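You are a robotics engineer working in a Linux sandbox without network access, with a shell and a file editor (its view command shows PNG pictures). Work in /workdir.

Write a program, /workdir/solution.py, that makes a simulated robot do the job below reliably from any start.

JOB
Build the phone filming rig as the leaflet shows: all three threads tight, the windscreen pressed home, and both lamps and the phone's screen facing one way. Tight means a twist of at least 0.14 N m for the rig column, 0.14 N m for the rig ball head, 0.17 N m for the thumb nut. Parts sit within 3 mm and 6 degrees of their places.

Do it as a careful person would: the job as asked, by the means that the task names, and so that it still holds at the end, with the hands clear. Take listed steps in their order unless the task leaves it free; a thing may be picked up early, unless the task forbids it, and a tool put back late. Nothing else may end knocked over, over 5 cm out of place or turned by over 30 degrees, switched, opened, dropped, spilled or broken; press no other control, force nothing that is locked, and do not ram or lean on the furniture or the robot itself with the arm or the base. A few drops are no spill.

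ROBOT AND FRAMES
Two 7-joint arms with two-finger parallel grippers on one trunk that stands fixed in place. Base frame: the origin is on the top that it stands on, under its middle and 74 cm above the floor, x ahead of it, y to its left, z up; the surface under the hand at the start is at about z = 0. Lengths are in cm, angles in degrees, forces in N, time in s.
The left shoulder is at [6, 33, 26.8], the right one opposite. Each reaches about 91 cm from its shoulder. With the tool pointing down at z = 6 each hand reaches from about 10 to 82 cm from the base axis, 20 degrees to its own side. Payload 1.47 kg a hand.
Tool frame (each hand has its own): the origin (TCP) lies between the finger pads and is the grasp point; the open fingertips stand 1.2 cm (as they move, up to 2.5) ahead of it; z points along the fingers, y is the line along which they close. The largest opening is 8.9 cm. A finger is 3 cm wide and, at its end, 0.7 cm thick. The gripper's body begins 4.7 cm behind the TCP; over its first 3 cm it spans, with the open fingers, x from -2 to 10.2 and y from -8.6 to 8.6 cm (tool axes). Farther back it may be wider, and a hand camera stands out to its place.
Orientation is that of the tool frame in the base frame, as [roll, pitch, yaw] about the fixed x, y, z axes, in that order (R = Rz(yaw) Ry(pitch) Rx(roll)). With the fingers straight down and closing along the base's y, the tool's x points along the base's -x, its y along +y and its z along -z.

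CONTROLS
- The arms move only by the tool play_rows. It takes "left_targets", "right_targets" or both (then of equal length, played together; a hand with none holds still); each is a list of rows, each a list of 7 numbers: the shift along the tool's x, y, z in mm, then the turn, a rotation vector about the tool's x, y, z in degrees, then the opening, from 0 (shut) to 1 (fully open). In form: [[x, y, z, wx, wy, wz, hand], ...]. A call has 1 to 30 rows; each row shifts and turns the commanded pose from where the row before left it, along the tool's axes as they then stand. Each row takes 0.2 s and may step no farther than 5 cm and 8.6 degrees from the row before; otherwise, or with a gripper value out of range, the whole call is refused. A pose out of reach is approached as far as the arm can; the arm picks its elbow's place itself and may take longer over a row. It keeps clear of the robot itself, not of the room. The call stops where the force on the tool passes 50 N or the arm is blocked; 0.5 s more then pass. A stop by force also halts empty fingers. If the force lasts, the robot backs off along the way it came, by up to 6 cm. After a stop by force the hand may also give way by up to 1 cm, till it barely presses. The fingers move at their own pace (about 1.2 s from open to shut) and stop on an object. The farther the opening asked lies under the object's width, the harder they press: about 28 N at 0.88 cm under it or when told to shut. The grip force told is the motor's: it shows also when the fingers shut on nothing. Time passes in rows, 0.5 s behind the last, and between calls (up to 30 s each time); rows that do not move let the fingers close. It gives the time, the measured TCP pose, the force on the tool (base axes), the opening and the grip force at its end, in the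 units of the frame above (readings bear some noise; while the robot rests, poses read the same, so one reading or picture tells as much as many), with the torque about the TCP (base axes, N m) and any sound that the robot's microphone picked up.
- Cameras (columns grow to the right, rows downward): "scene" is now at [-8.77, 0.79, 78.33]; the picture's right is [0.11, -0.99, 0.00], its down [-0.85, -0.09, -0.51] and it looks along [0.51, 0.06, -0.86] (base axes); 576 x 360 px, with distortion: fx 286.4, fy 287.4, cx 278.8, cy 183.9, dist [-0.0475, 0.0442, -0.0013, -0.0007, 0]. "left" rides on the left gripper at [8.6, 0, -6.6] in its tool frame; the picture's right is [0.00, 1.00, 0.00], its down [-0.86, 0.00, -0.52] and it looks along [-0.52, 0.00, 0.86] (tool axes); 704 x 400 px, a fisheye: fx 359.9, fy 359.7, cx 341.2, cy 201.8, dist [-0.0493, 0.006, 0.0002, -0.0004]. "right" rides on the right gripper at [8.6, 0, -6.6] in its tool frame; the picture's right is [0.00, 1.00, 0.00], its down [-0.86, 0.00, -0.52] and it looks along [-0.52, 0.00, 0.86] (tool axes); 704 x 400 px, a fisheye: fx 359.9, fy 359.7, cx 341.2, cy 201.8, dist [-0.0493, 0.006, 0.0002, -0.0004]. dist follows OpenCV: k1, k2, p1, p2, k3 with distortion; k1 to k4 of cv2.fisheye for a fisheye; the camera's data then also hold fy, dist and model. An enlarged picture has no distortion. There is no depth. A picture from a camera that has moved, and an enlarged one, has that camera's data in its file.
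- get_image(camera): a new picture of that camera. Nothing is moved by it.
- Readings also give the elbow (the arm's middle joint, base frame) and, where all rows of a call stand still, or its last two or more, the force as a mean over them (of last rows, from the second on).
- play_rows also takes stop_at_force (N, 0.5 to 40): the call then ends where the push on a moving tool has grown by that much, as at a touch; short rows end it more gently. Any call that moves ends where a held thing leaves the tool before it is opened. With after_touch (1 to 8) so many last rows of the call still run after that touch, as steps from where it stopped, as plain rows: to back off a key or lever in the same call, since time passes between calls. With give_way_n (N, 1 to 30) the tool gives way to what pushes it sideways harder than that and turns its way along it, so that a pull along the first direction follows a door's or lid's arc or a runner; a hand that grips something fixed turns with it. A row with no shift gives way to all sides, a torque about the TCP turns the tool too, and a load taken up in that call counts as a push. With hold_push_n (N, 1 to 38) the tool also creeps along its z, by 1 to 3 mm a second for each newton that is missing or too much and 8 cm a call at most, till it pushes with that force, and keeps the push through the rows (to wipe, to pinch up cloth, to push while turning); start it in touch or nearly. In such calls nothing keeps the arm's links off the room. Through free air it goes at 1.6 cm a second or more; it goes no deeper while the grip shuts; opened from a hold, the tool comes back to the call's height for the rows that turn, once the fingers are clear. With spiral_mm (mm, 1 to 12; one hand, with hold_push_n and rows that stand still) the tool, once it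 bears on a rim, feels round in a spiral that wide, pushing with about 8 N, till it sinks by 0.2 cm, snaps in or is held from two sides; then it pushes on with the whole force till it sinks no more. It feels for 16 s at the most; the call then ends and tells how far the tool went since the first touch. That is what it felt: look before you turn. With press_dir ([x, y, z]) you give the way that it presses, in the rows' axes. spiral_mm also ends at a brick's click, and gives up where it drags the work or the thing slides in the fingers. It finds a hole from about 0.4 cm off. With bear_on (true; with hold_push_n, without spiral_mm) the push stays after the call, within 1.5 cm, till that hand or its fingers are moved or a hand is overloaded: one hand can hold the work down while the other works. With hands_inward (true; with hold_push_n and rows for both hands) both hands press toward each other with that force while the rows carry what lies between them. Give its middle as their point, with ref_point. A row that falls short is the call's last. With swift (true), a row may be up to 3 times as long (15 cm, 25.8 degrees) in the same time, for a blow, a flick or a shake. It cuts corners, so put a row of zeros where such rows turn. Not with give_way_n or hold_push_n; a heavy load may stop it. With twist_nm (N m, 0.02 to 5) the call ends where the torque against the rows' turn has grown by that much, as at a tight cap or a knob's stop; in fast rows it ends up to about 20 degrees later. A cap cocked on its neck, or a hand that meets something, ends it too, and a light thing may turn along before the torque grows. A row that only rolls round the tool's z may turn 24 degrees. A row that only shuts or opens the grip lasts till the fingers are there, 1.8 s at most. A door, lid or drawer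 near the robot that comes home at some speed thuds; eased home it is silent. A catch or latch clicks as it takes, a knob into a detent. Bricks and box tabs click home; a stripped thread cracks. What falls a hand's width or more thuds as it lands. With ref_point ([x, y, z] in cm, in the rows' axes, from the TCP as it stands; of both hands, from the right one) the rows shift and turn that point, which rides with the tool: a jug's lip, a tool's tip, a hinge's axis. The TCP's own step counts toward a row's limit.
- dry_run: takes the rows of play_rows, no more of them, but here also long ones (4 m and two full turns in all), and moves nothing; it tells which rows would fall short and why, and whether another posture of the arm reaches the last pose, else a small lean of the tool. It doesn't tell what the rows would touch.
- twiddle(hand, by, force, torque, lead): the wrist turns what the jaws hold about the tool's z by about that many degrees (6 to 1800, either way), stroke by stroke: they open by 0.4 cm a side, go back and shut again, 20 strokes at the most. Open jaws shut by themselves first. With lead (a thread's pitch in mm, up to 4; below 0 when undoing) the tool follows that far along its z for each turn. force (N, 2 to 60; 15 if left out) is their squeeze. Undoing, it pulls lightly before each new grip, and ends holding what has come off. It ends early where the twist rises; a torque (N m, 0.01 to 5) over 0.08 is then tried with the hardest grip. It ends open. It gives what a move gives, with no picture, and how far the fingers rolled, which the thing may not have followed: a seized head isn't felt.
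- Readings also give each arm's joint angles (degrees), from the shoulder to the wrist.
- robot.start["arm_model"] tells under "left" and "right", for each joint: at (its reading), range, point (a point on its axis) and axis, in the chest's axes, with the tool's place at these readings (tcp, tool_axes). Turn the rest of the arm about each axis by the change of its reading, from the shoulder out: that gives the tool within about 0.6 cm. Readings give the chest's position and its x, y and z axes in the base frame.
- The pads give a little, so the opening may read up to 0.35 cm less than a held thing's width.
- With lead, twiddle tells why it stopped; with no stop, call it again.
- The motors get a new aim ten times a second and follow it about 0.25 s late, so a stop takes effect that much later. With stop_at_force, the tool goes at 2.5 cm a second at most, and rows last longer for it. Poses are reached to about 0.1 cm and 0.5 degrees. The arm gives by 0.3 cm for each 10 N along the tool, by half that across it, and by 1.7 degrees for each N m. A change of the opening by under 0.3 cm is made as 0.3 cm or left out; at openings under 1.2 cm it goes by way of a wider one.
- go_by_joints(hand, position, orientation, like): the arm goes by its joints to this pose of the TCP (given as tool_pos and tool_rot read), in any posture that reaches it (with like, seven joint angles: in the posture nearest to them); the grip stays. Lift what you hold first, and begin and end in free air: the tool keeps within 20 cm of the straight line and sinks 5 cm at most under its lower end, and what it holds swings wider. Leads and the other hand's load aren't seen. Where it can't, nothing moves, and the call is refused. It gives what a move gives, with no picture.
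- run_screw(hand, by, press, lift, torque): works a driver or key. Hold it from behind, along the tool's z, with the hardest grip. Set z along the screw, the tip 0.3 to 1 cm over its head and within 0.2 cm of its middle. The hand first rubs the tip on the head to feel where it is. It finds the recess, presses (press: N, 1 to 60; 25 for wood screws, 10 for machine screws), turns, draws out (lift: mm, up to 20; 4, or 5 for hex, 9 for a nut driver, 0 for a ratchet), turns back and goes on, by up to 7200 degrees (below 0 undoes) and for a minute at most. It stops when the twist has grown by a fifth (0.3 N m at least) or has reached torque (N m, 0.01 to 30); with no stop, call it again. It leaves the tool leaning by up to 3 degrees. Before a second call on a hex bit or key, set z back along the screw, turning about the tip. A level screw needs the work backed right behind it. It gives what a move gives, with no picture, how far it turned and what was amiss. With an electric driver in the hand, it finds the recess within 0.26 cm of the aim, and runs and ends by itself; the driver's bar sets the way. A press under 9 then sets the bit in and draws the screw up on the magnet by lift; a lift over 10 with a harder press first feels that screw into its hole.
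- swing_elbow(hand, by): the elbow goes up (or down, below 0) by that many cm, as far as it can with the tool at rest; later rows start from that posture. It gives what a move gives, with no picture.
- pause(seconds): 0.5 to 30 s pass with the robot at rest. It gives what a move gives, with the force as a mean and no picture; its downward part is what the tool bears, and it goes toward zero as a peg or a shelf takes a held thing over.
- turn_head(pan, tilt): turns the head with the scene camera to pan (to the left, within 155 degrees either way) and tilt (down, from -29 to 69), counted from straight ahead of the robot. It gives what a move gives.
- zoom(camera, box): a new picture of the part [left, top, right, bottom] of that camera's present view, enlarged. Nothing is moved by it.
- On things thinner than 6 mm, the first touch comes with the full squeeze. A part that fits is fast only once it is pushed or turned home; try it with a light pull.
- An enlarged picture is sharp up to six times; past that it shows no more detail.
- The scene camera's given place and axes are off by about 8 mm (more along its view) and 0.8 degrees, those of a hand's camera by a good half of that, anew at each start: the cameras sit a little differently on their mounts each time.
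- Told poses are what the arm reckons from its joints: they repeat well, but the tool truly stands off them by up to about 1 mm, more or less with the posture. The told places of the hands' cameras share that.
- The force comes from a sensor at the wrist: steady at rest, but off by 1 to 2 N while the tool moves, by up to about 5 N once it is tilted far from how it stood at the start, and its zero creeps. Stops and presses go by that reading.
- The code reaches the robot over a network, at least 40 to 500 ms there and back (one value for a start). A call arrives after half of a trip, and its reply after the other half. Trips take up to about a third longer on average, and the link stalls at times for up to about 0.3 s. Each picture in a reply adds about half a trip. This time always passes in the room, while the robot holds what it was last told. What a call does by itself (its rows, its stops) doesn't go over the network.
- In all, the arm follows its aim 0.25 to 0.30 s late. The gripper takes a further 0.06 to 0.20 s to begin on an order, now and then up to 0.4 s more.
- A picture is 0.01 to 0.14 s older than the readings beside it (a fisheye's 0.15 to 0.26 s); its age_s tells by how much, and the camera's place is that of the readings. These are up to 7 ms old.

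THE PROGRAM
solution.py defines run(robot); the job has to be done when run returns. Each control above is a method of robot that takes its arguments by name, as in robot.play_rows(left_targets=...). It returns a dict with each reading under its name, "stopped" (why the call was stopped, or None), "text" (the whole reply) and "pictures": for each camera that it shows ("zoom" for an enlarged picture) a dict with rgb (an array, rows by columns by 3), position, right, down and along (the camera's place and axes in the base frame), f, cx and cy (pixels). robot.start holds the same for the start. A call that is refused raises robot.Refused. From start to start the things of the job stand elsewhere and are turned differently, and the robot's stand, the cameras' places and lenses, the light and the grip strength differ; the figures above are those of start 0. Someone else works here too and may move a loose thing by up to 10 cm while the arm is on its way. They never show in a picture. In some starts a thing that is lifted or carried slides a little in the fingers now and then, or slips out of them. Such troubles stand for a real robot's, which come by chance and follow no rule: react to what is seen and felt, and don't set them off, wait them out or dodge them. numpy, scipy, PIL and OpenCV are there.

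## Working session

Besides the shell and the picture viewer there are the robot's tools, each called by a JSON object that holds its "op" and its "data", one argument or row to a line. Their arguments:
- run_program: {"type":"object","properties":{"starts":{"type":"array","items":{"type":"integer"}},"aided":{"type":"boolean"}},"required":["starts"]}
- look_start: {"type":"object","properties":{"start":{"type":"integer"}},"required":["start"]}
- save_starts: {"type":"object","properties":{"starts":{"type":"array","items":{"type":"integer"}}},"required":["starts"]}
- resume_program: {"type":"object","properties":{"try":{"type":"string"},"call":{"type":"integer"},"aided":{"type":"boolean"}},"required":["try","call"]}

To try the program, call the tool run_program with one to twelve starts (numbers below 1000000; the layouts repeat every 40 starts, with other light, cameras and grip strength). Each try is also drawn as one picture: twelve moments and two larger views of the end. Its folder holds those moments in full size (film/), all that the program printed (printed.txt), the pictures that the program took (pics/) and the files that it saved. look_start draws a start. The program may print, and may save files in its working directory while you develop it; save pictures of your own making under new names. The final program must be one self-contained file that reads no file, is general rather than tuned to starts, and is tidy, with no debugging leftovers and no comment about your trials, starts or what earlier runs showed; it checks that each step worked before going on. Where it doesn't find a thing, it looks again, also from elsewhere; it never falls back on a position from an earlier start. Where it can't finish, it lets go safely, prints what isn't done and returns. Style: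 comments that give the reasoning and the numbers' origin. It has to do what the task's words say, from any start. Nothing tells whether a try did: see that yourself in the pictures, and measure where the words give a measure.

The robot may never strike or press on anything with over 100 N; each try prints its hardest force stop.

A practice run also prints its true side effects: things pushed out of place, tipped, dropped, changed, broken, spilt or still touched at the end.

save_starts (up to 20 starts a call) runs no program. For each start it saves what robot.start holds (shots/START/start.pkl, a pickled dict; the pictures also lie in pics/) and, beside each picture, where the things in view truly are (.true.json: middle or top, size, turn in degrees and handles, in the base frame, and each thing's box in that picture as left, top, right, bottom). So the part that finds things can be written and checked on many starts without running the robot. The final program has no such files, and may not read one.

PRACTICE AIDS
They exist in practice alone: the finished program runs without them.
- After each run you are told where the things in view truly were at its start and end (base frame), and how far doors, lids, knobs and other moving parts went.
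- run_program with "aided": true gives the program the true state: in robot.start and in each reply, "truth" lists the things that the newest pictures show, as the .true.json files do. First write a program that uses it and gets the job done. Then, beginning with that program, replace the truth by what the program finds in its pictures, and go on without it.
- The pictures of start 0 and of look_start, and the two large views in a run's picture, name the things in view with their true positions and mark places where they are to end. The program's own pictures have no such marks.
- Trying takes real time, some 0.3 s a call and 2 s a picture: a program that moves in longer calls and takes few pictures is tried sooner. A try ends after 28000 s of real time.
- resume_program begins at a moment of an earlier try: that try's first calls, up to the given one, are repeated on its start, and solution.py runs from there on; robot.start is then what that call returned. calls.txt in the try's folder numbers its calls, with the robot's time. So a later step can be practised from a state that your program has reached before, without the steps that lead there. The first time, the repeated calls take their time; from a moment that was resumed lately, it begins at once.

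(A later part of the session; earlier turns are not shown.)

View /workdir/dev/m0.png

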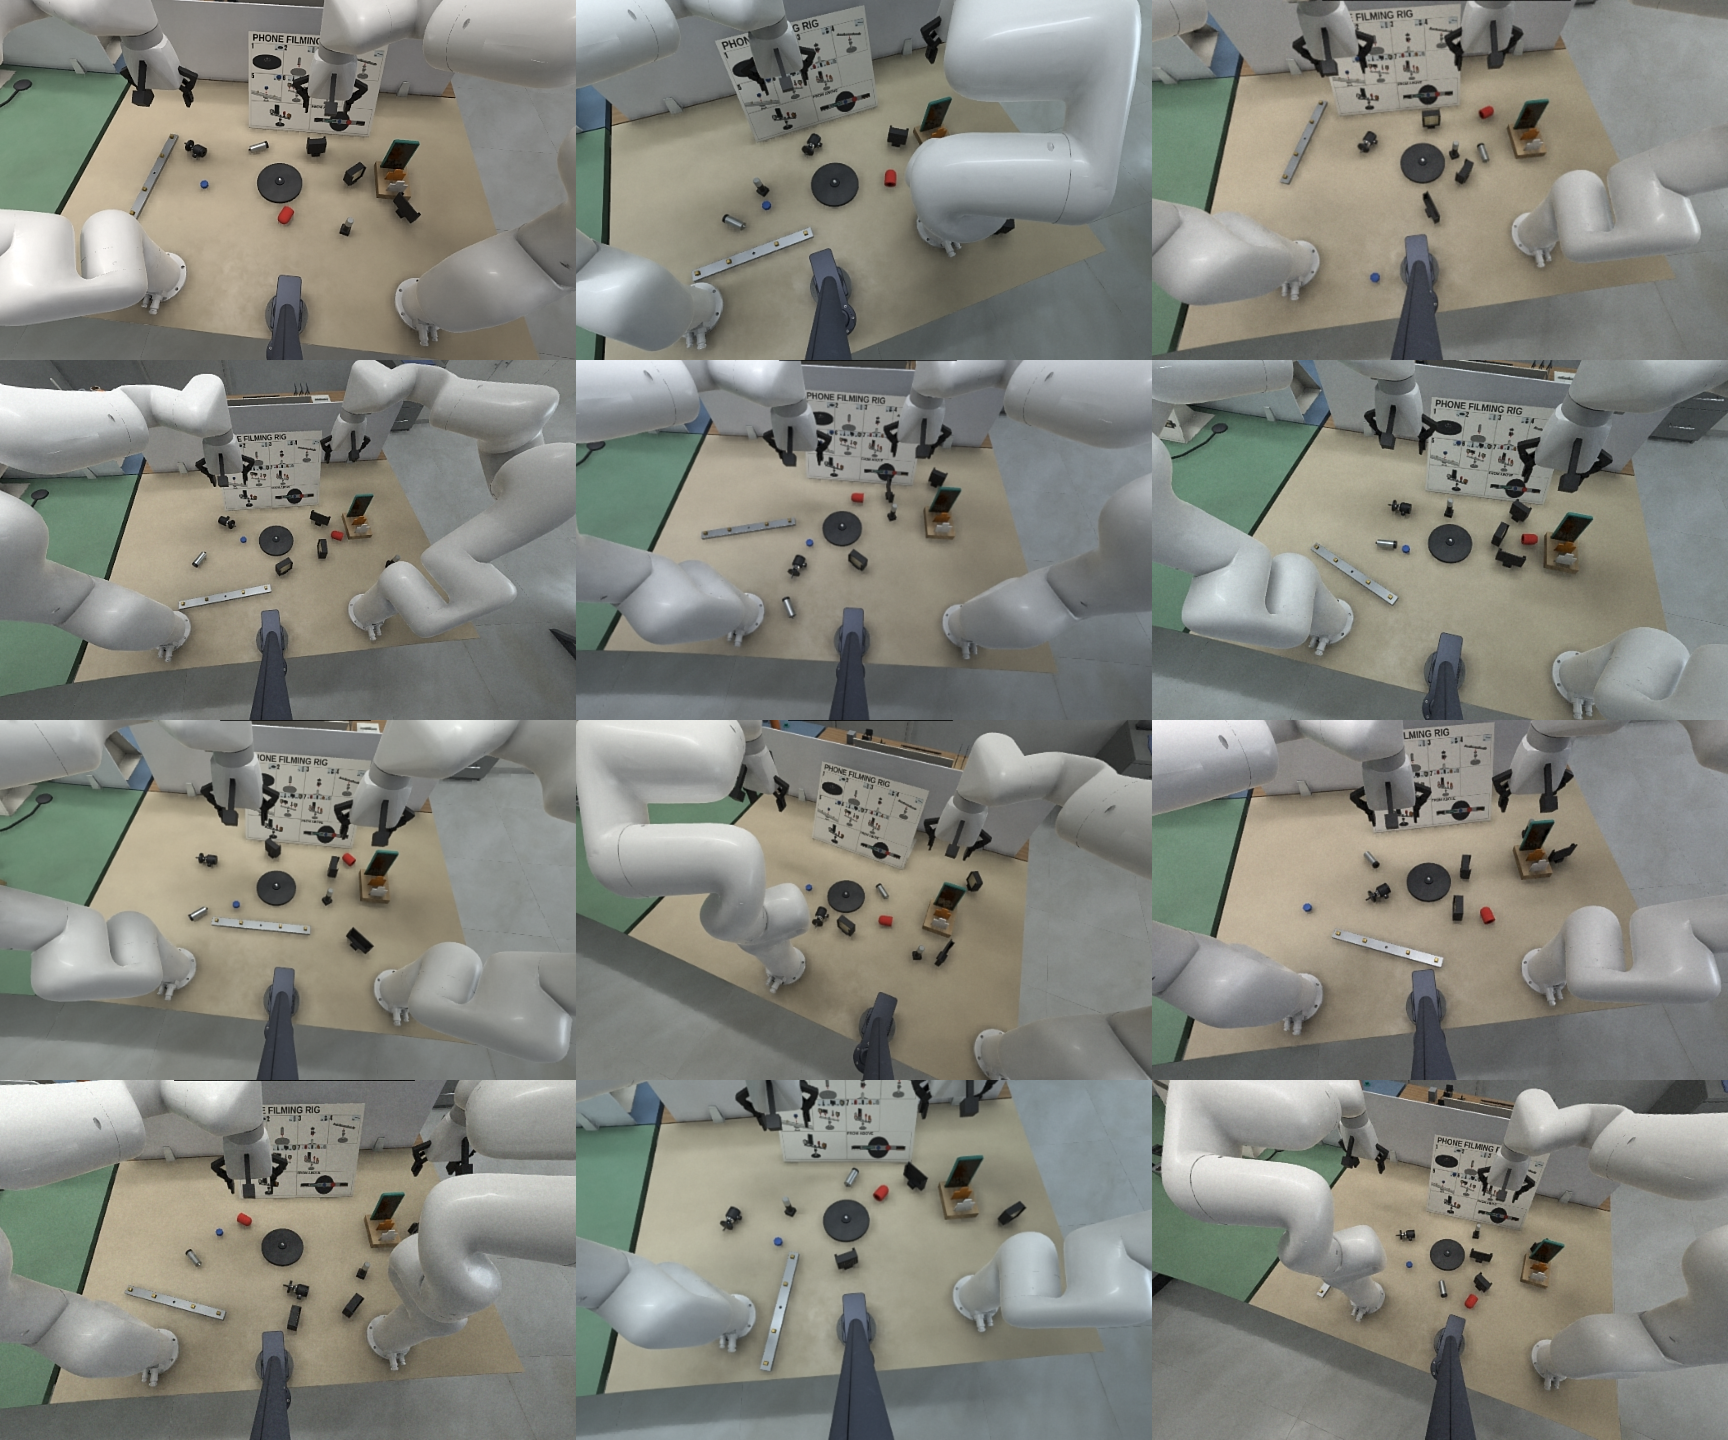

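```bash
cd /workdir; cat > dev/lib0.py <<'E'
import numpy as np, cv2, pickle, math
from scipy.spatial.transform import Rotation as Rot
def Rrpy(r): return Rot.from_euler('xyz',r,degrees=True).as_matrix()
def Rz(a): return Rot.from_euler('z',a,degrees=True).as_matrix()
def Ry(a): return Rot.from_euler('y',a,degrees=True).as_matrix()
def Rx(a): return Rot.from_euler('x',a,degrees=True).as_matrix()
DOWN=np.diag([-1.,1,-1])
class B:
    def __init__(s,robot):
        s.r=robot; s.last=robot.start; s.g={'left':1.,'right':1.}; s.n=0
    def pose(s,h): return np.array(s.last[h+'_tool_pos']),Rrpy(s.last[h+'_tool_rot'])
    def rows(s,h,p,R,g=None,step=4.0,ang=8.0,n=1):
        p0,R0=s.pose(h); g=s.g[h] if g is None else g; s.g[h]=g
        rv=Rot.from_matrix(R0.T@R).as_rotvec(degrees=True)
        n=max(n,math.ceil(np.linalg.norm(p-p0)/step),math.ceil(np.linalg.norm(rv)/ang))
        out=[];Rc=R0;dR=Rot.from_rotvec(rv/n,degrees=True).as_matrix()
        for i in range(n):
            out.append([float(x) for x in (*(Rc.T@(p-p0)*10/n),*(rv/n),g)]);Rc=Rc@dR
        return out
    def move(s,h,p,R,g=None,step=4.0,ang=8.0,n=1,**kw):
        rows=s.rows(h,np.array(p,float),R,g,step,ang,n)
        for i in range(0,len(rows),30):
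            s.last=s.r.play_rows(**{h+'_targets':rows[i:i+30]},**kw)
            if s.last['stopped']: print('STOP',s.last['stopped']);break
        return s.last
    def save(s,name,pic):
        cv2.imwrite(name+'.png',pic['rgb'][...,::-1]); pickle.dump(pic,open(name+'.pkl','wb'))
    def zoom(s,cam,box,name):
        r=s.r.zoom(camera=cam,box=[float(b) for b in box]); s.save(name,r['pictures']['zoom']); return r
    def img(s,cam,name):
        r=s.r.get_image(camera=cam); s.save(name,r['pictures'][cam]); return r
def campose(pos,target,up=(0,0,1)):
    "tool pose so that the hand camera at pos looks at target; picture's down is along `up`"
    a=np.array(target,float)-pos;a/=np.linalg.norm(a)
    d=np.array(up,float);d-=a*(d@a);d/=np.linalg.norm(d);r=np.cross(d,a)
    C=np.array([[0,1,0],[-.856,0,-.517],[-.517,0,.856]]).T
    R=np.array([r,d,a]).T@C.T
    R=Rot.from_matrix(R).as_matrix()
    return np.array(pos)-R@[8.6,0,-6.6],R
E
cat dev/lib0.py > solution.py; cat >> solution.py <<'E'
def run(robot):
    b=B(robot)
    print(robot.start.keys()); print(robot.start.get('truth'))
    r=b.move('left',[30,45,35],DOWN); print(r['text']); print({k:v for k,v in r.items() if k not in('pictures','text')}, r['pictures'].keys())
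    p,R=campose(np.array([40.,-2.3,32.]),[68.6,-2.3,15],up=(0,0,1)); print(p,R)
    r=b.move('right',p,R); print(r['text'])
    r=b.img('right','leaf'); print(r['text'])
    r=b.zoom('right',[100,0,600,400],'leafz'); print(r['text']); print({k:(v if k!='rgb' else v.shape) for k,v in r['pictures']['zoom'].items()})
    r=b.move('right',[30,-45,35],DOWN)
    r=robot.turn_head(pan=-2,tilt=40); print(r['text'],r['pictures'].keys())
    b.img('scene','scene')
    b.zoom('scene',[200,100,360,260],'scz')
E
```

```text
(no output)
```

{"op": "run_program", "data": {
  "starts": [0],
  "aided": true
}}

```text
start 0: the program ran to its end; ended at 9 s after 8 calls; force stops 0; side effects: none; picture: runs/004_start0/film.png
truly, at the start (base frame, cm): cross bar middle [36.6, 45.3, 1.2], turned 174.0 degrees; video lamp middle [40.8, -16.7, 3.4], turned -48.0 degrees; white lamp filter middle [37.0, -29.0, 4.8], turned -90.0 degrees; video lamp middle [50.4, -5.0, 3.4], turned 101.0 degrees; orange lamp filter middle [41.0, -29.0, 4.8], turned -90.0 degrees; phone cradle middle [31.1, -31.3, 3.5], turned 33.0 degrees; teal phone middle [45.5, -29.0, 8.0], turned -90.0 degrees; rig microphone middle [23.9, -14.5, 3.8], turned 164.0 degrees; rig column middle [50.0, 14.0, 1.2], turned -153.0 degrees; rig ball head middle [46.7, 35.0, 1.9], turned 157.0 degrees; thumb nut middle [34.0, 28.3, 1.1], turned -29.0 degrees; foam windscreen middle [26.0, 2.8, 1.7], turned 155.0 degrees; leaflet middle [68.6, -2.3, 13.3], turned -90.0 degrees; weighted rig base middle [37.5, 5.5, 1.4], turned -90.0 degrees
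truly, at the end (base frame, cm): cross bar middle [36.6, 45.3, 1.2], turned 174.0 degrees; video lamp middle [40.8, -16.7, 3.4], turned -48.0 degrees; white lamp filter middle [37.0, -29.0, 4.8], turned -90.0 degrees; video lamp middle [50.4, -5.0, 3.4], turned 101.0 degrees; orange lamp filter middle [41.0, -29.0, 4.8], turned -90.0 degrees; phone cradle middle [31.1, -31.3, 3.5], turned 33.0 degrees; teal phone middle [45.5, -29.0, 8.0], turned -90.0 degrees; rig microphone middle [23.9, -14.5, 3.8], turned 164.0 degrees; rig column middle [50.0, 14.0, 1.2], turned -153.0 degrees; rig ball head middle [46.7, 35.0, 1.9], turned 157.0 degrees; thumb nut middle [34.0, 28.3, 1.1], turned -29.0 degrees; foam windscreen middle [26.0, 2.8, 1.7], turned 155.0 degrees
, {'name': 'thumb nut', 'centre': [34.0, 28.3, 1.1], 'size': [2.4, 2.4, 2.1], 'yaw': -29.0, 'tilt': 0, 'foot_top_z': [0.0, 2.1]}, {'name': 'foam windscreen', 'centre': [26.0, 2.8, 1.7], 'size': [3.4, 3.4, 4.7], 'yaw': 155.0, 'tilt': 90, 'foot_top_z': [0.0, 3.4]}, {'name': 'leaflet', 'centre': [68.6, -2.3, 13.3], 'size': [42.0, 19.3, 26.5], 'yaw': -90.0, 'tilt': 0, 'foot_top_z': [0.0, 26.5]}, {'name': 'weighted rig base', 'centre': [37.5, 5.5, 1.4], 'size': [14.0, 14.0, 2.7], 'yaw': -90.0, 'tilt': 0, 'foot_top_z': [0.0, 2.7]}]} dict_keys([])
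[50.69625625 -2.3        30.23645181] [[-0.88178371  0.          0.47165399]
 [ 0.          1.          0.        ]
 [-0.47165399  0.         -0.88178371]]
t: 3.1
left_tool_pos: [29.99, 44.95, 34.94]
left_tool_rot: [-180.0, 0.0, -180.0]
left_ft_force: [0.1, -0.1, 0.1]
left_wrist_torque: [0.01, 0.02, 0.0]
left_width: 8.88
left_grip_force: 0.0
left_joint angles: [45.1, -61.6, -36.2, 128.5, -32.5, 105.0, -163.5]
left_elbow: [-8.6, 52.0, 44.5]
right_tool_pos: [50.69, -2.31, 30.26]
right_tool_rot: [179.9, 27.9, 179.9]
right_ft_force: [0.0, -0.3, -0.3]
right_wrist_torque: [0.04, -0.03, 0.02]
right_width: 8.88
right_grip_force: 0.2
right_joint angles: [28.7, -3.3, 11.2, 116.6, -23.4, 47.0, -126.8]
right_elbow: [8.5, -30.49, 56.41]
right joints allow a turn about the tool's z of: [300.0, -40.0]
chest position: [0.0, -0.01, 26.81]
chest axes: [[1.0, 0.0, 0.0], [0.0, 1.0, 0.0], [0.0, 0.0, 1.0]]
head pan, tilt: [6.3, 59.3]
taken
0.94 times; it has an f, cx and cy of its own
{'position': array([39.99, -2.2 , 32.15]), 'right': array([1.8e-03, 1.0e+00, 8.0e-04]), 'down': array([ 0.5127, -0.0015,  0.8586]), 'along': array([ 0.8586, -0.0011, -0.5127]), 'f': 338.1, 'cx': 331.4, 'cy': 355.5, 'age_s': 0.212, 'rgb': (704, 704, 3)}
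t: 8.3
left_tool_pos: [29.99, 44.95, 34.94]
left_tool_rot: [-180.0, 0.0, -180.0]
left_ft_force: [0.2, -0.3, -0.1]
left_wrist_torque: [0.03, 0.02, 0.0]
left_width: 8.88
left_grip_force: 0.0
left_joint angles: [45.0, -61.6, -36.2, 128.6, -32.5, 105.0, -163.5]
left_elbow: [-8.6, 52.0, 44.5]
right_tool_pos: [30.0, -45.05, 34.95]
right_tool_rot: [179.9, 0.1, -179.9]
right_ft_force: [0.1, 0.0, 0.1]
right_wrist_torque: [0.0, 0.02, -0.01]
right_width: 8.88
right_grip_force: 0.2
right_joint angles: [45.1, -61.8, -36.3, 128.5, -32.7, 105.0, -163.7]
right_elbow: [-8.59, -52.1, 44.4]
chest position: [0.0, -0.01, 26.81]
chest axes: [[1.0, 0.0, 0.0], [0.0, 1.0, 0.0], [0.0, 0.0, 1.0]]
head pan, tilt: [-1.9, 40.0] dict_keys([])
```

```bash
cd /workdir; ls -R runs/004_start0; cat runs/004_start0/calls.txt | cut -c1-300; head -c 2500 runs/004_start0/printed.txt
```

```text
runs/004_start0:
calls.txt
film
film.png
leaf.pkl
leaf.png
leafz.pkl
leafz.png
pics
printed.txt
scene.pkl
scene.png
scz.pkl
scz.png
solution.py

runs/004_start0/film:
00_0s.png
01_0s.png
02_7s.png
03_7s.png
04_7s.png
05_7s.png
06_8s.png
07_8s.png
08_8s.png
09_8s.png
10_9s.png
11_9s.png

runs/004_start0/pics:
000_left.json
000_left.png
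000_right.json
000_right.png
000_scene.json
000_scene.png
003_right.json
003_right.png
004_zoom.json
004_zoom.png
008_scene.json
008_scene.png
009_zoom.json
009_zoom.png
1 1.7 s play_rows
2 3.1 s play_rows
3 3.3 s get_image
4 3.6 s zoom
5 6.9 s play_rows
6 8.3 s turn_head
7 8.4 s get_image
8 8.7 s zoom
dict_keys(['stopped', 'text', 't', 'left_tool_pos', 'left_tool_rot', 'left_ft_force', 'left_wrist_torque', 'left_width', 'left_grip_force', 'left_joint angles', 'left_elbow', 'right_tool_pos', 'right_tool_rot', 'right_ft_force', 'right_wrist_torque', 'right_width', 'right_grip_force', 'right_joint angles', 'right_elbow', 'chest position', 'chest axes', 'head pan, tilt', 'truth', 'pictures', 'arm_model'])
[{'name': 'cross bar', 'centre': [36.6, 45.3, 1.2], 'size': [32.4, 2.8, 2.4], 'yaw': 174.0, 'tilt': 0, 'foot_top_z': [0.0, 2.4]}, {'name': 'video lamp', 'centre': [40.8, -16.7, 3.4], 'size': [5.8, 2.9, 6.7], 'yaw': -48.0, 'tilt': 0, 'foot_top_z': [0.0, 6.7]}, {'name': 'white lamp filter', 'centre': [37.0, -29.0, 4.8], 'size': [5.1, 0.3, 6.4], 'yaw': -90.0, 'tilt': 0, 'foot_top_z': [1.6, 8.0]}, {'name': 'video lamp', 'centre': [50.4, -5.0, 3.4], 'size': [5.8, 2.9, 6.7], 'yaw': 101.0, 'tilt': 0, 'foot_top_z': [0.0, 6.7]}, {'name': 'orange lamp filter', 'centre': [41.0, -29.0, 4.8], 'size': [5.1, 0.3, 6.4], 'yaw': -90.0, 'tilt': 0, 'foot_top_z': [1.6, 8.0]}, {'name': 'phone cradle', 'centre': [31.1, -31.3, 3.5], 'size': [8.1, 2.6, 7.0], 'yaw': 33.0, 'tilt': 0, 'foot_top_z': [0.0, 7.0]}, {'name': 'teal phone', 'centre': [45.5, -29.0, 8.0], 'size': [7.2, 0.9, 14.8], 'yaw': -90.0, 'tilt': 0, 'foot_top_z': [0.6, 15.4]}, {'name': 'rig microphone', 'centre': [23.9, -14.5, 3.8], 'size': [2.6, 2.6, 7.6], 'yaw': 164.0, 'tilt': 0, 'foot_top_z': [0.0, 7.6]}, {'name': 'rig column', 'centre':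 [50.0, 14.0, 1.2], 'size': [2.5, 2.4, 6.7], 'yaw': -153.0, 'tilt': 90, 'foot_top_z': [0.0, 2.4]}, {'name': 'rig ball head', 'centre': [46.7, 35.0, 1.9], 'size': [4.9, 4.0, 7.9], 'yaw': 157.0, 'tilt': 87, 'foot_top_z': [-0.5, 4.3]}, {'name': 'thumb nut', 'centre': [34.0, 28.3, 1.1], 'size': [2.4, 2.4, 2.1], 'yaw': -29.0, 'tilt': 0, 'foot_top_z': [0.0, 2.1]}, {'name': 'foam windscreen', 'centre': [26.0, 2.8, 1.7], 'size': [3.4, 3.4, 4.7], 'yaw': 155.0, 'tilt': 90, 'foot_top_z': [0.0, 3.4]}, {'name': 'leaflet', 'centre': [68.6, -2.3, 13.3], 'size': [42.0, 19.3, 26.5], 'yaw': -90.0, 'tilt': 0, 'foot_top_z': [0.0, 26.5]}, {'name': 'weighted rig base', 'centre': [37.5, 5.5, 1.4], 'size': [14.0, 14.0, 2.7], 'yaw': -90.0, 'tilt': 0, 'foot_top_z': [0.0, 2.7]}]
t: 1.7
left_tool_pos: [29.94, 44.97, 34.96]
left_tool_rot: [-179.9, 0.2, 180.0]
left_ft_force: [0.3, 0.1, 0.0]
left_wrist_torque: [-0.02, 0.04, 0.0]
left_width: 8.88
left_grip_force: 0.0
left_joint angles: [44.9, -61.9, -36.1, 128.7, -3
```

View /workdir/runs/004_start0/film.png

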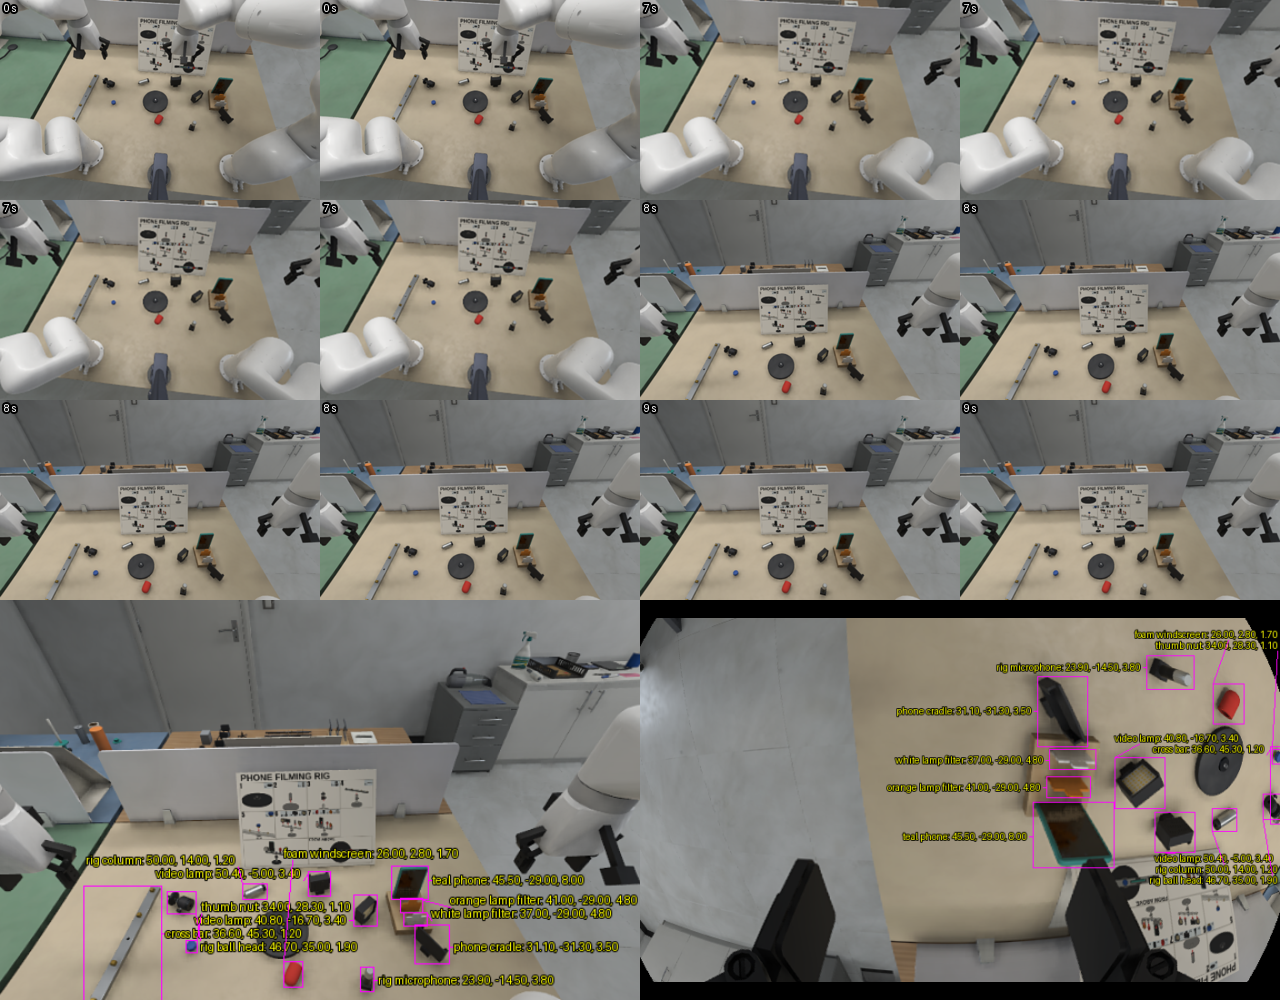

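```bash
cd /workdir; python3 -c "
import cv2
a=cv2.imread('runs/004_start0/leafz.png')[::-1,::-1]; b=cv2.imread('runs/004_start0/scz.png'); print(a.shape,b.shape)
b=cv2.resize(b,(704,704))
import numpy as np
cv2.imwrite('dev/v.png',np.hstack([a,b]))"
```

```text
(704, 704, 3) (358, 576, 3)
```

View /workdir/dev/v.png

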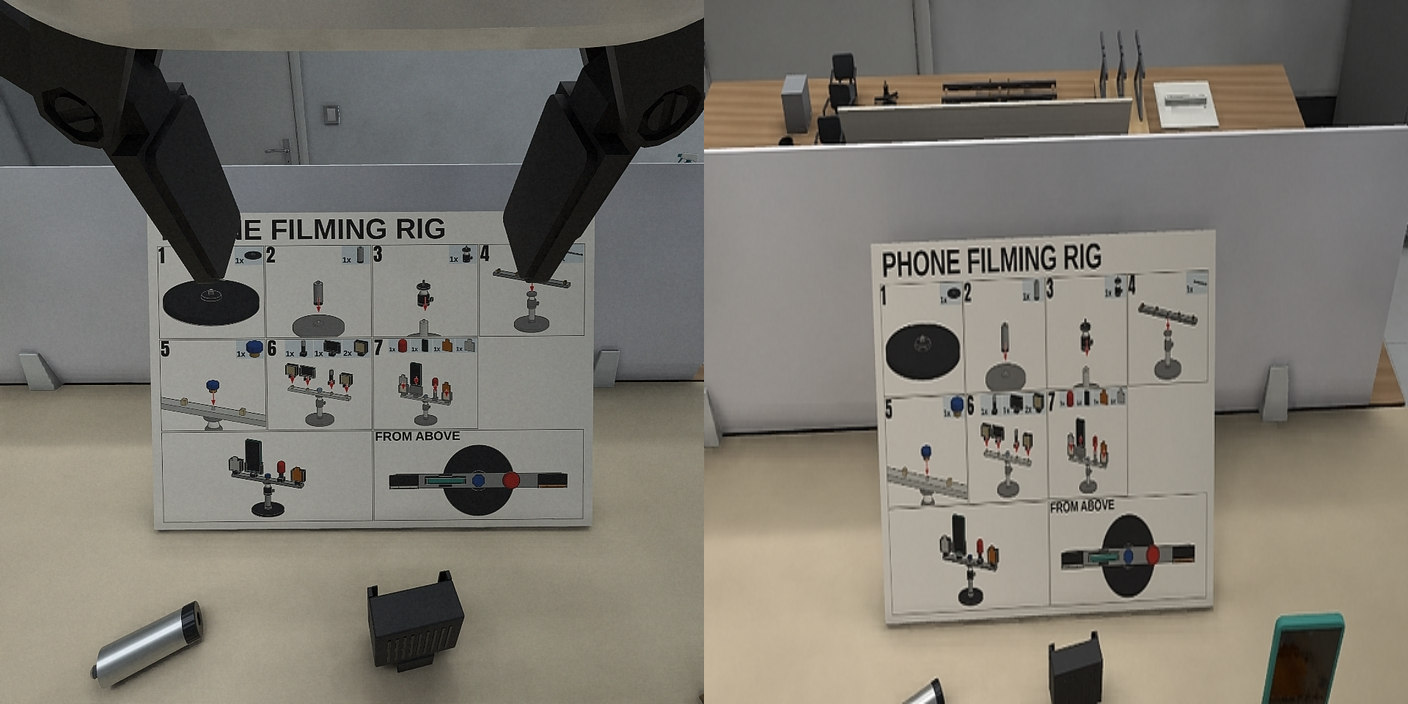

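```bash
cd /workdir; cat >> dev/lib0.py <<'E'
def proj(pic,P):
    P=np.atleast_2d(np.array(P,float))-pic['position']
    X=np.stack([P@pic['right'],P@pic['down'],P@pic['along']],-1)
    fy=pic.get('fy',pic['f']); m=pic.get('model')
    if m=='fisheye':
        r=np.hypot(X[:,0],X[:,1]);th=np.arctan2(r,X[:,2]);k=pic['dist']
        td=th*(1+k[0]*th**2+k[1]*th**4+k[2]*th**6+k[3]*th**8);x=X[:,0]/r*td;y=X[:,1]/r*td
    else:
        x=X[:,0]/X[:,2];y=X[:,1]/X[:,2]
        if m=='radial':
            k1,k2,p1,p2,k3=pic['dist'];r2=x*x+y*y;s=1+k1*r2+k2*r2*r2+k3*r2**3
            x,y=x*s+2*p1*x*y+p2*(r2+2*x*x),y*s+p1*(r2+2*y*y)+2*p2*x*y
    return np.stack([pic['f']*x+pic['cx'],fy*y+pic['cy']],-1)
CAMR=np.array([[0,1,0],[-.856,0,-.517],[-.517,0,.856]]).T
def handcam(b,h):
    p,R=b.pose(h);c=dict(b.r.start['pictures'][h]);p0=np.array(b.r.start[h+'_tool_pos']);R0=Rrpy(b.r.start[h+'_tool_rot'])
    M=R@R0.T
    c['position']=p+M@(c['position']-p0)
    for k in('right','down','along'):c[k]=M@c[k]
    return c
def zoomat(b,h,P,rad,name):
    c=handcam(b,h);u=proj(c,P)[0];w=rad/np.linalg.norm(np.array(P)-c['position'])*c['f']
    return b.zoom(h,[u[0]-w,u[1]-w,u[0]+w,u[1]+w],name)
E
cat dev/lib0.py > solution.py; cat >> solution.py <<'E'
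def run(robot):
    b=B(robot)
    r=b.move('left',[30,45,35],DOWN)
    p,R=campose(np.array([40.,-2.3,30.]),[68.6,-2.3,17],up=(0,0,1))
    r=b.move('right',p,R)
    r=b.img('right','leaf')
    k=0
    for v in(.72,.45,.17):
        for y in (13.5,3,-7.5,-18):
            zoomat(b,'right',[59.5+17*v,y,26.5*v],6.5,f'p{k}');k+=1
    zoomat(b,'right',[59.5+17*.17,7.5,26.5*.17],8,'pa')
    zoomat(b,'right',[59.5+17*.17,-12.5,26.5*.17],11,'pb')
E
```

```text
(no output)
```

{"op": "run_program", "data": {
  "starts": [0]
}}

```text
start 0: the program crashed; ended at 6 s after 12 calls; force stops 0; side effects: none; picture: runs/005_start0/film.png
truly, at the start (base frame, cm): cross bar middle [36.6, 45.3, 1.2], turned 174.0 degrees; video lamp middle [40.8, -16.7, 3.4], turned -48.0 degrees; white lamp filter middle [37.0, -29.0, 4.8], turned -90.0 degrees; video lamp middle [50.4, -5.0, 3.4], turned 101.0 degrees; orange lamp filter middle [41.0, -29.0, 4.8], turned -90.0 degrees; phone cradle middle [31.1, -31.3, 3.5], turned 33.0 degrees; teal phone middle [45.5, -29.0, 8.0], turned -90.0 degrees; rig microphone middle [23.9, -14.5, 3.8], turned 164.0 degrees; rig column middle [50.0, 14.0, 1.2], turned -153.0 degrees; rig ball head middle [46.7, 35.0, 1.9], turned 157.0 degrees; thumb nut middle [34.0, 28.3, 1.1], turned -29.0 degrees; foam windscreen middle [26.0, 2.8, 1.7], turned 155.0 degrees; leaflet middle [68.6, -2.3, 13.3], turned -90.0 degrees; weighted rig base middle [37.5, 5.5, 1.4], turned -90.0 degrees
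truly, at the end (base frame, cm): cross bar middle [36.6, 45.3, 1.2], turned 174.0 degrees; video lamp middle [40.8, -16.7, 3.4], turned -48.0 degrees; white lamp filter middle [37.0, -29.0, 4.8], turned -90.0 degrees; video lamp middle [50.4, -5.0, 3.4], turned 101.0 degrees; orange lamp filter middle [41.0, -29.0, 4.8], turned -90.0 degrees; phone cradle middle [31.1, -31.3, 3.5], turned 33.0 degrees; teal phone middle [45.5, -29.0, 8.0], turned -90.0 degrees; rig microphone middle [23.9, -14.5, 3.8], turned 164.0 degrees; rig column middle [50.0, 14.0, 1.2], turned -153.0 degrees; rig ball head middle [46.7, 35.0, 1.9], turned 157.0 degrees; thumb nut middle [34.0, 28.3, 1.1], turned -29.0 degrees; foam windscreen middle [26.0, 2.8, 1.7], turned 155.0 degrees; leaflet middle [68.6, -2.3, 13.3], turned -90.0 degrees; weighted rig base middle [37.5, 5.5, 1.4], turned -90.0 degrees
Traceback (most recent call last):
  File "solution.py", line 72, in run
    zoomat(b,'right',[59.5+17*v,y,26.5*v],6.5,f'p{k}');k+=1
    ~~~~~~^^^^^^^^^^^^^^^^^^^^^^^^^^^^^^^^^^^^^^^^^^^^
  File "solution.py", line 62, in zoomat
    return b.zoom(h,[u[0]-w,u[1]-w,u[0]+w,u[1]+w],name)
           ~~~~~~^^^^^^^^^^^^^^^^^^^^^^^^^^^^^^^^^^^^^^
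  File "solution.py", line 29, in zoom
    r=s.r.zoom(camera=cam,box=[float(b) for b in box]); s.save(name,r['pictures']['zoom']); return r
Refused: -0.9802411918290517 is not a number from 0 to 400
```

```bash
cd /workdir; python3 - <<'E'
s=open('dev/lib0.py').read()
s=s.replace("return b.zoom(h,[u[0]-w,u[1]-w,u[0]+w,u[1]+w],name)","u=np.clip(u,[w,w],[704-w,400-w]);return b.zoom(h,[u[0]-w,max(0,u[1]-w),u[0]+w,min(400,u[1]+w)],name)")
open('dev/lib0.py','w').write(s)
E
cat dev/lib0.py > solution.py; cat >> solution.py <<'E'
def run(robot):
    b=B(robot)
    r=b.move('left',[30,45,35],DOWN)
    p,R=campose(np.array([40.,-2.3,30.]),[68.6,-2.3,12],up=(0,0,1))
    r=b.move('right',p,R)
    zoomat(b,'right',[59.5+17*.17,7.5,26.5*.17],8,'pa')
    zoomat(b,'right',[59.5+17*.17,-12.5,26.5*.17],11,'pb')
E
python3 - <<'E'
import cv2,numpy as np
ims=[cv2.resize(cv2.imread(f'/workdir/runs/005_start0/p{k}.png')[::-1,::-1],(560,560)) for k in (1,2,3,4,5,6)]
cv2.imwrite('/workdir/dev/v.png',np.vstack([np.hstack(ims[:3]),np.hstack(ims[3:])]))
E
```

```text
(no output)
```

View /workdir/dev/v.png

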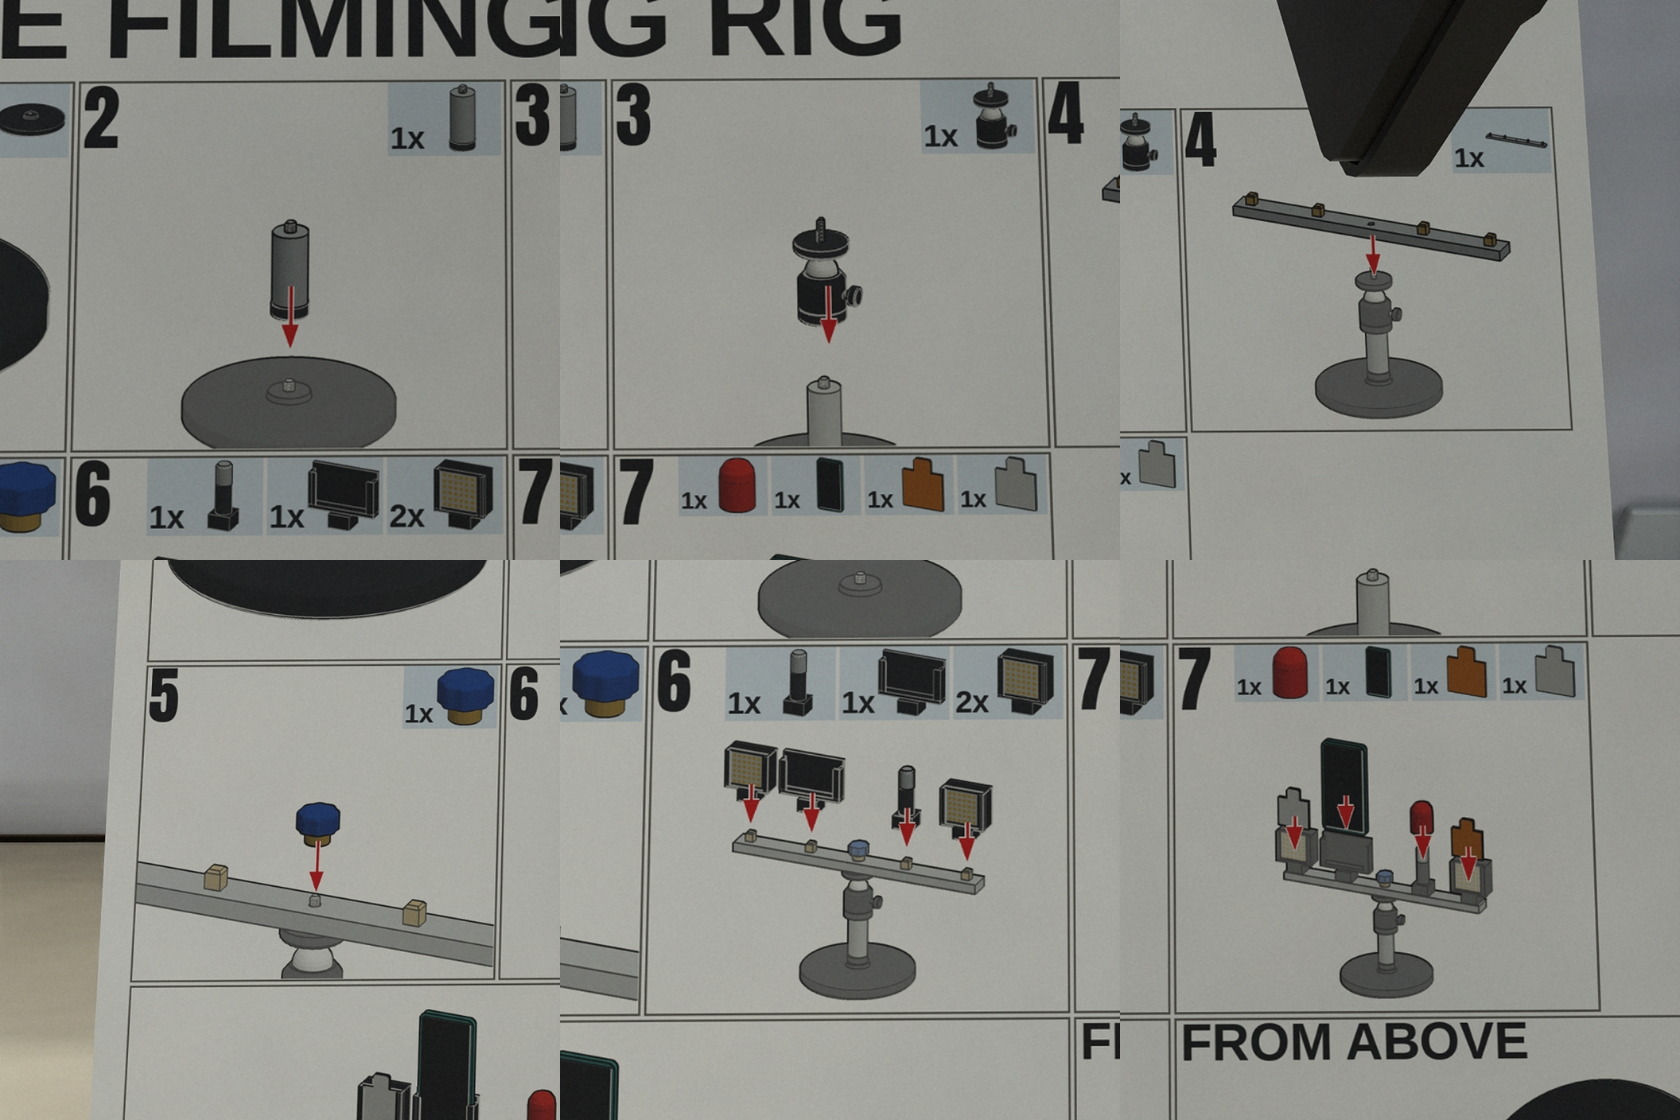

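{"op": "run_program", "data": {
  "starts": [0],
  "aided": true
}}

```text
start 0: the program ran to its end; ended at 4 s after 4 calls; force stops 0; side effects: none; picture: runs/006_start0/film.png
truly, at the start (base frame, cm): cross bar middle [36.6, 45.3, 1.2], turned 174.0 degrees; video lamp middle [40.8, -16.7, 3.4], turned -48.0 degrees; white lamp filter middle [37.0, -29.0, 4.8], turned -90.0 degrees; video lamp middle [50.4, -5.0, 3.4], turned 101.0 degrees; orange lamp filter middle [41.0, -29.0, 4.8], turned -90.0 degrees; phone cradle middle [31.1, -31.3, 3.5], turned 33.0 degrees; teal phone middle [45.5, -29.0, 8.0], turned -90.0 degrees; rig microphone middle [23.9, -14.5, 3.8], turned 164.0 degrees; rig column middle [50.0, 14.0, 1.2], turned -153.0 degrees; rig ball head middle [46.7, 35.0, 1.9], turned 157.0 degrees; thumb nut middle [34.0, 28.3, 1.1], turned -29.0 degrees; foam windscreen middle [26.0, 2.8, 1.7], turned 155.0 degrees; leaflet middle [68.6, -2.3, 13.3], turned -90.0 degrees; weighted rig base middle [37.5, 5.5, 1.4], turned -90.0 degrees
truly, at the end (base frame, cm): cross bar middle [36.6, 45.3, 1.2], turned 174.0 degrees; video lamp middle [40.8, -16.7, 3.4], turned -48.0 degrees; white lamp filter middle [37.0, -29.0, 4.8], turned -90.0 degrees; video lamp middle [50.4, -5.0, 3.4], turned 101.0 degrees; orange lamp filter middle [41.0, -29.0, 4.8], turned -90.0 degrees; phone cradle middle [31.1, -31.3, 3.5], turned 33.0 degrees; teal phone middle [45.5, -29.0, 8.0], turned -90.0 degrees; rig microphone middle [23.9, -14.5, 3.8], turned 164.0 degrees; rig column middle [50.0, 14.0, 1.2], turned -153.0 degrees; rig ball head middle [46.7, 35.0, 1.9], turned 157.0 degrees; thumb nut middle [34.0, 28.3, 1.1],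 turned -29.0 degrees; foam windscreen middle [26.0, 2.8, 1.7], turned 155.0 degrees; leaflet middle [68.6, -2.3, 13.3], turned -90.0 degrees; weighted rig base middle [37.5, 5.5, 1.4], turned -90.0 degrees
```

```bash
cd /workdir; python3 - <<'E'
import cv2,numpy as np
ims=[cv2.imread(f'/workdir/runs/006_start0/{k}.png')[::-1,::-1] for k in ('pa','pb')]
cv2.imwrite('/workdir/dev/v.png',np.hstack(ims))
E
cat dev/lib0.py > solution.py; cat >> solution.py <<'E'
def view(b,h,P,az,el,dist,rad,name):
    P=np.array(P,float)
    d=np.array([np.cos(np.radians(az))*np.cos(np.radians(el)),np.sin(np.radians(az))*np.cos(np.radians(el)),-np.sin(np.radians(el))])
    pos=P-d*dist
    hz=np.array([np.cos(np.radians(az)),np.sin(np.radians(az)),0])
    p,R=campose(pos,P,up=hz+[0,0,.3])
    p0,R0=b.pose(h)
    if p0[2]<24: b.move(h,[p0[0],p0[1],24],R0)
    b.move(h,[p[0],p[1],max(p[2],24)],R)
    r=b.move(h,p,R)
    robot=b.r; robot.pause(seconds=.5)
    print(name,p.round(1),r[h+'_tool_pos'],r[h+'_joint angles'])
    zoomat(b,h,P,rad,name)
def run(robot):
    b=B(robot)
    T={}
    for t in robot.start['truth']: T[t['name']+('2' if t['name'] in T else '')]=t
    r=b.move('right',[30,-40,35],DOWN)
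    for n,rad in (('rig ball head',5),('thumb nut',3),('rig column',4.5),('weighted rig base',8),('cross bar',9)):
        for k,(az,el) in enumerate(((0,89),(-50,55),(50,55))):
            view(b,'left',T[n]['centre'],az,el,22,rad,n.replace(' ','_')+str(k))
    r=b.move('left',[30,45,35],DOWN)
    for n,rad in (('video lamp',5),('video lamp2',5),('rig microphone',5),('foam windscreen',4),('phone cradle',6),('orange lamp filter',9)):
        for k,(az,el) in enumerate(((0,89),(-60,55),(60,55))):
            view(b,'right',T[n]['centre'],az,el,28,rad,n.replace(' ','_')+'_'+str(k))
E
```

```text
(no output)
```

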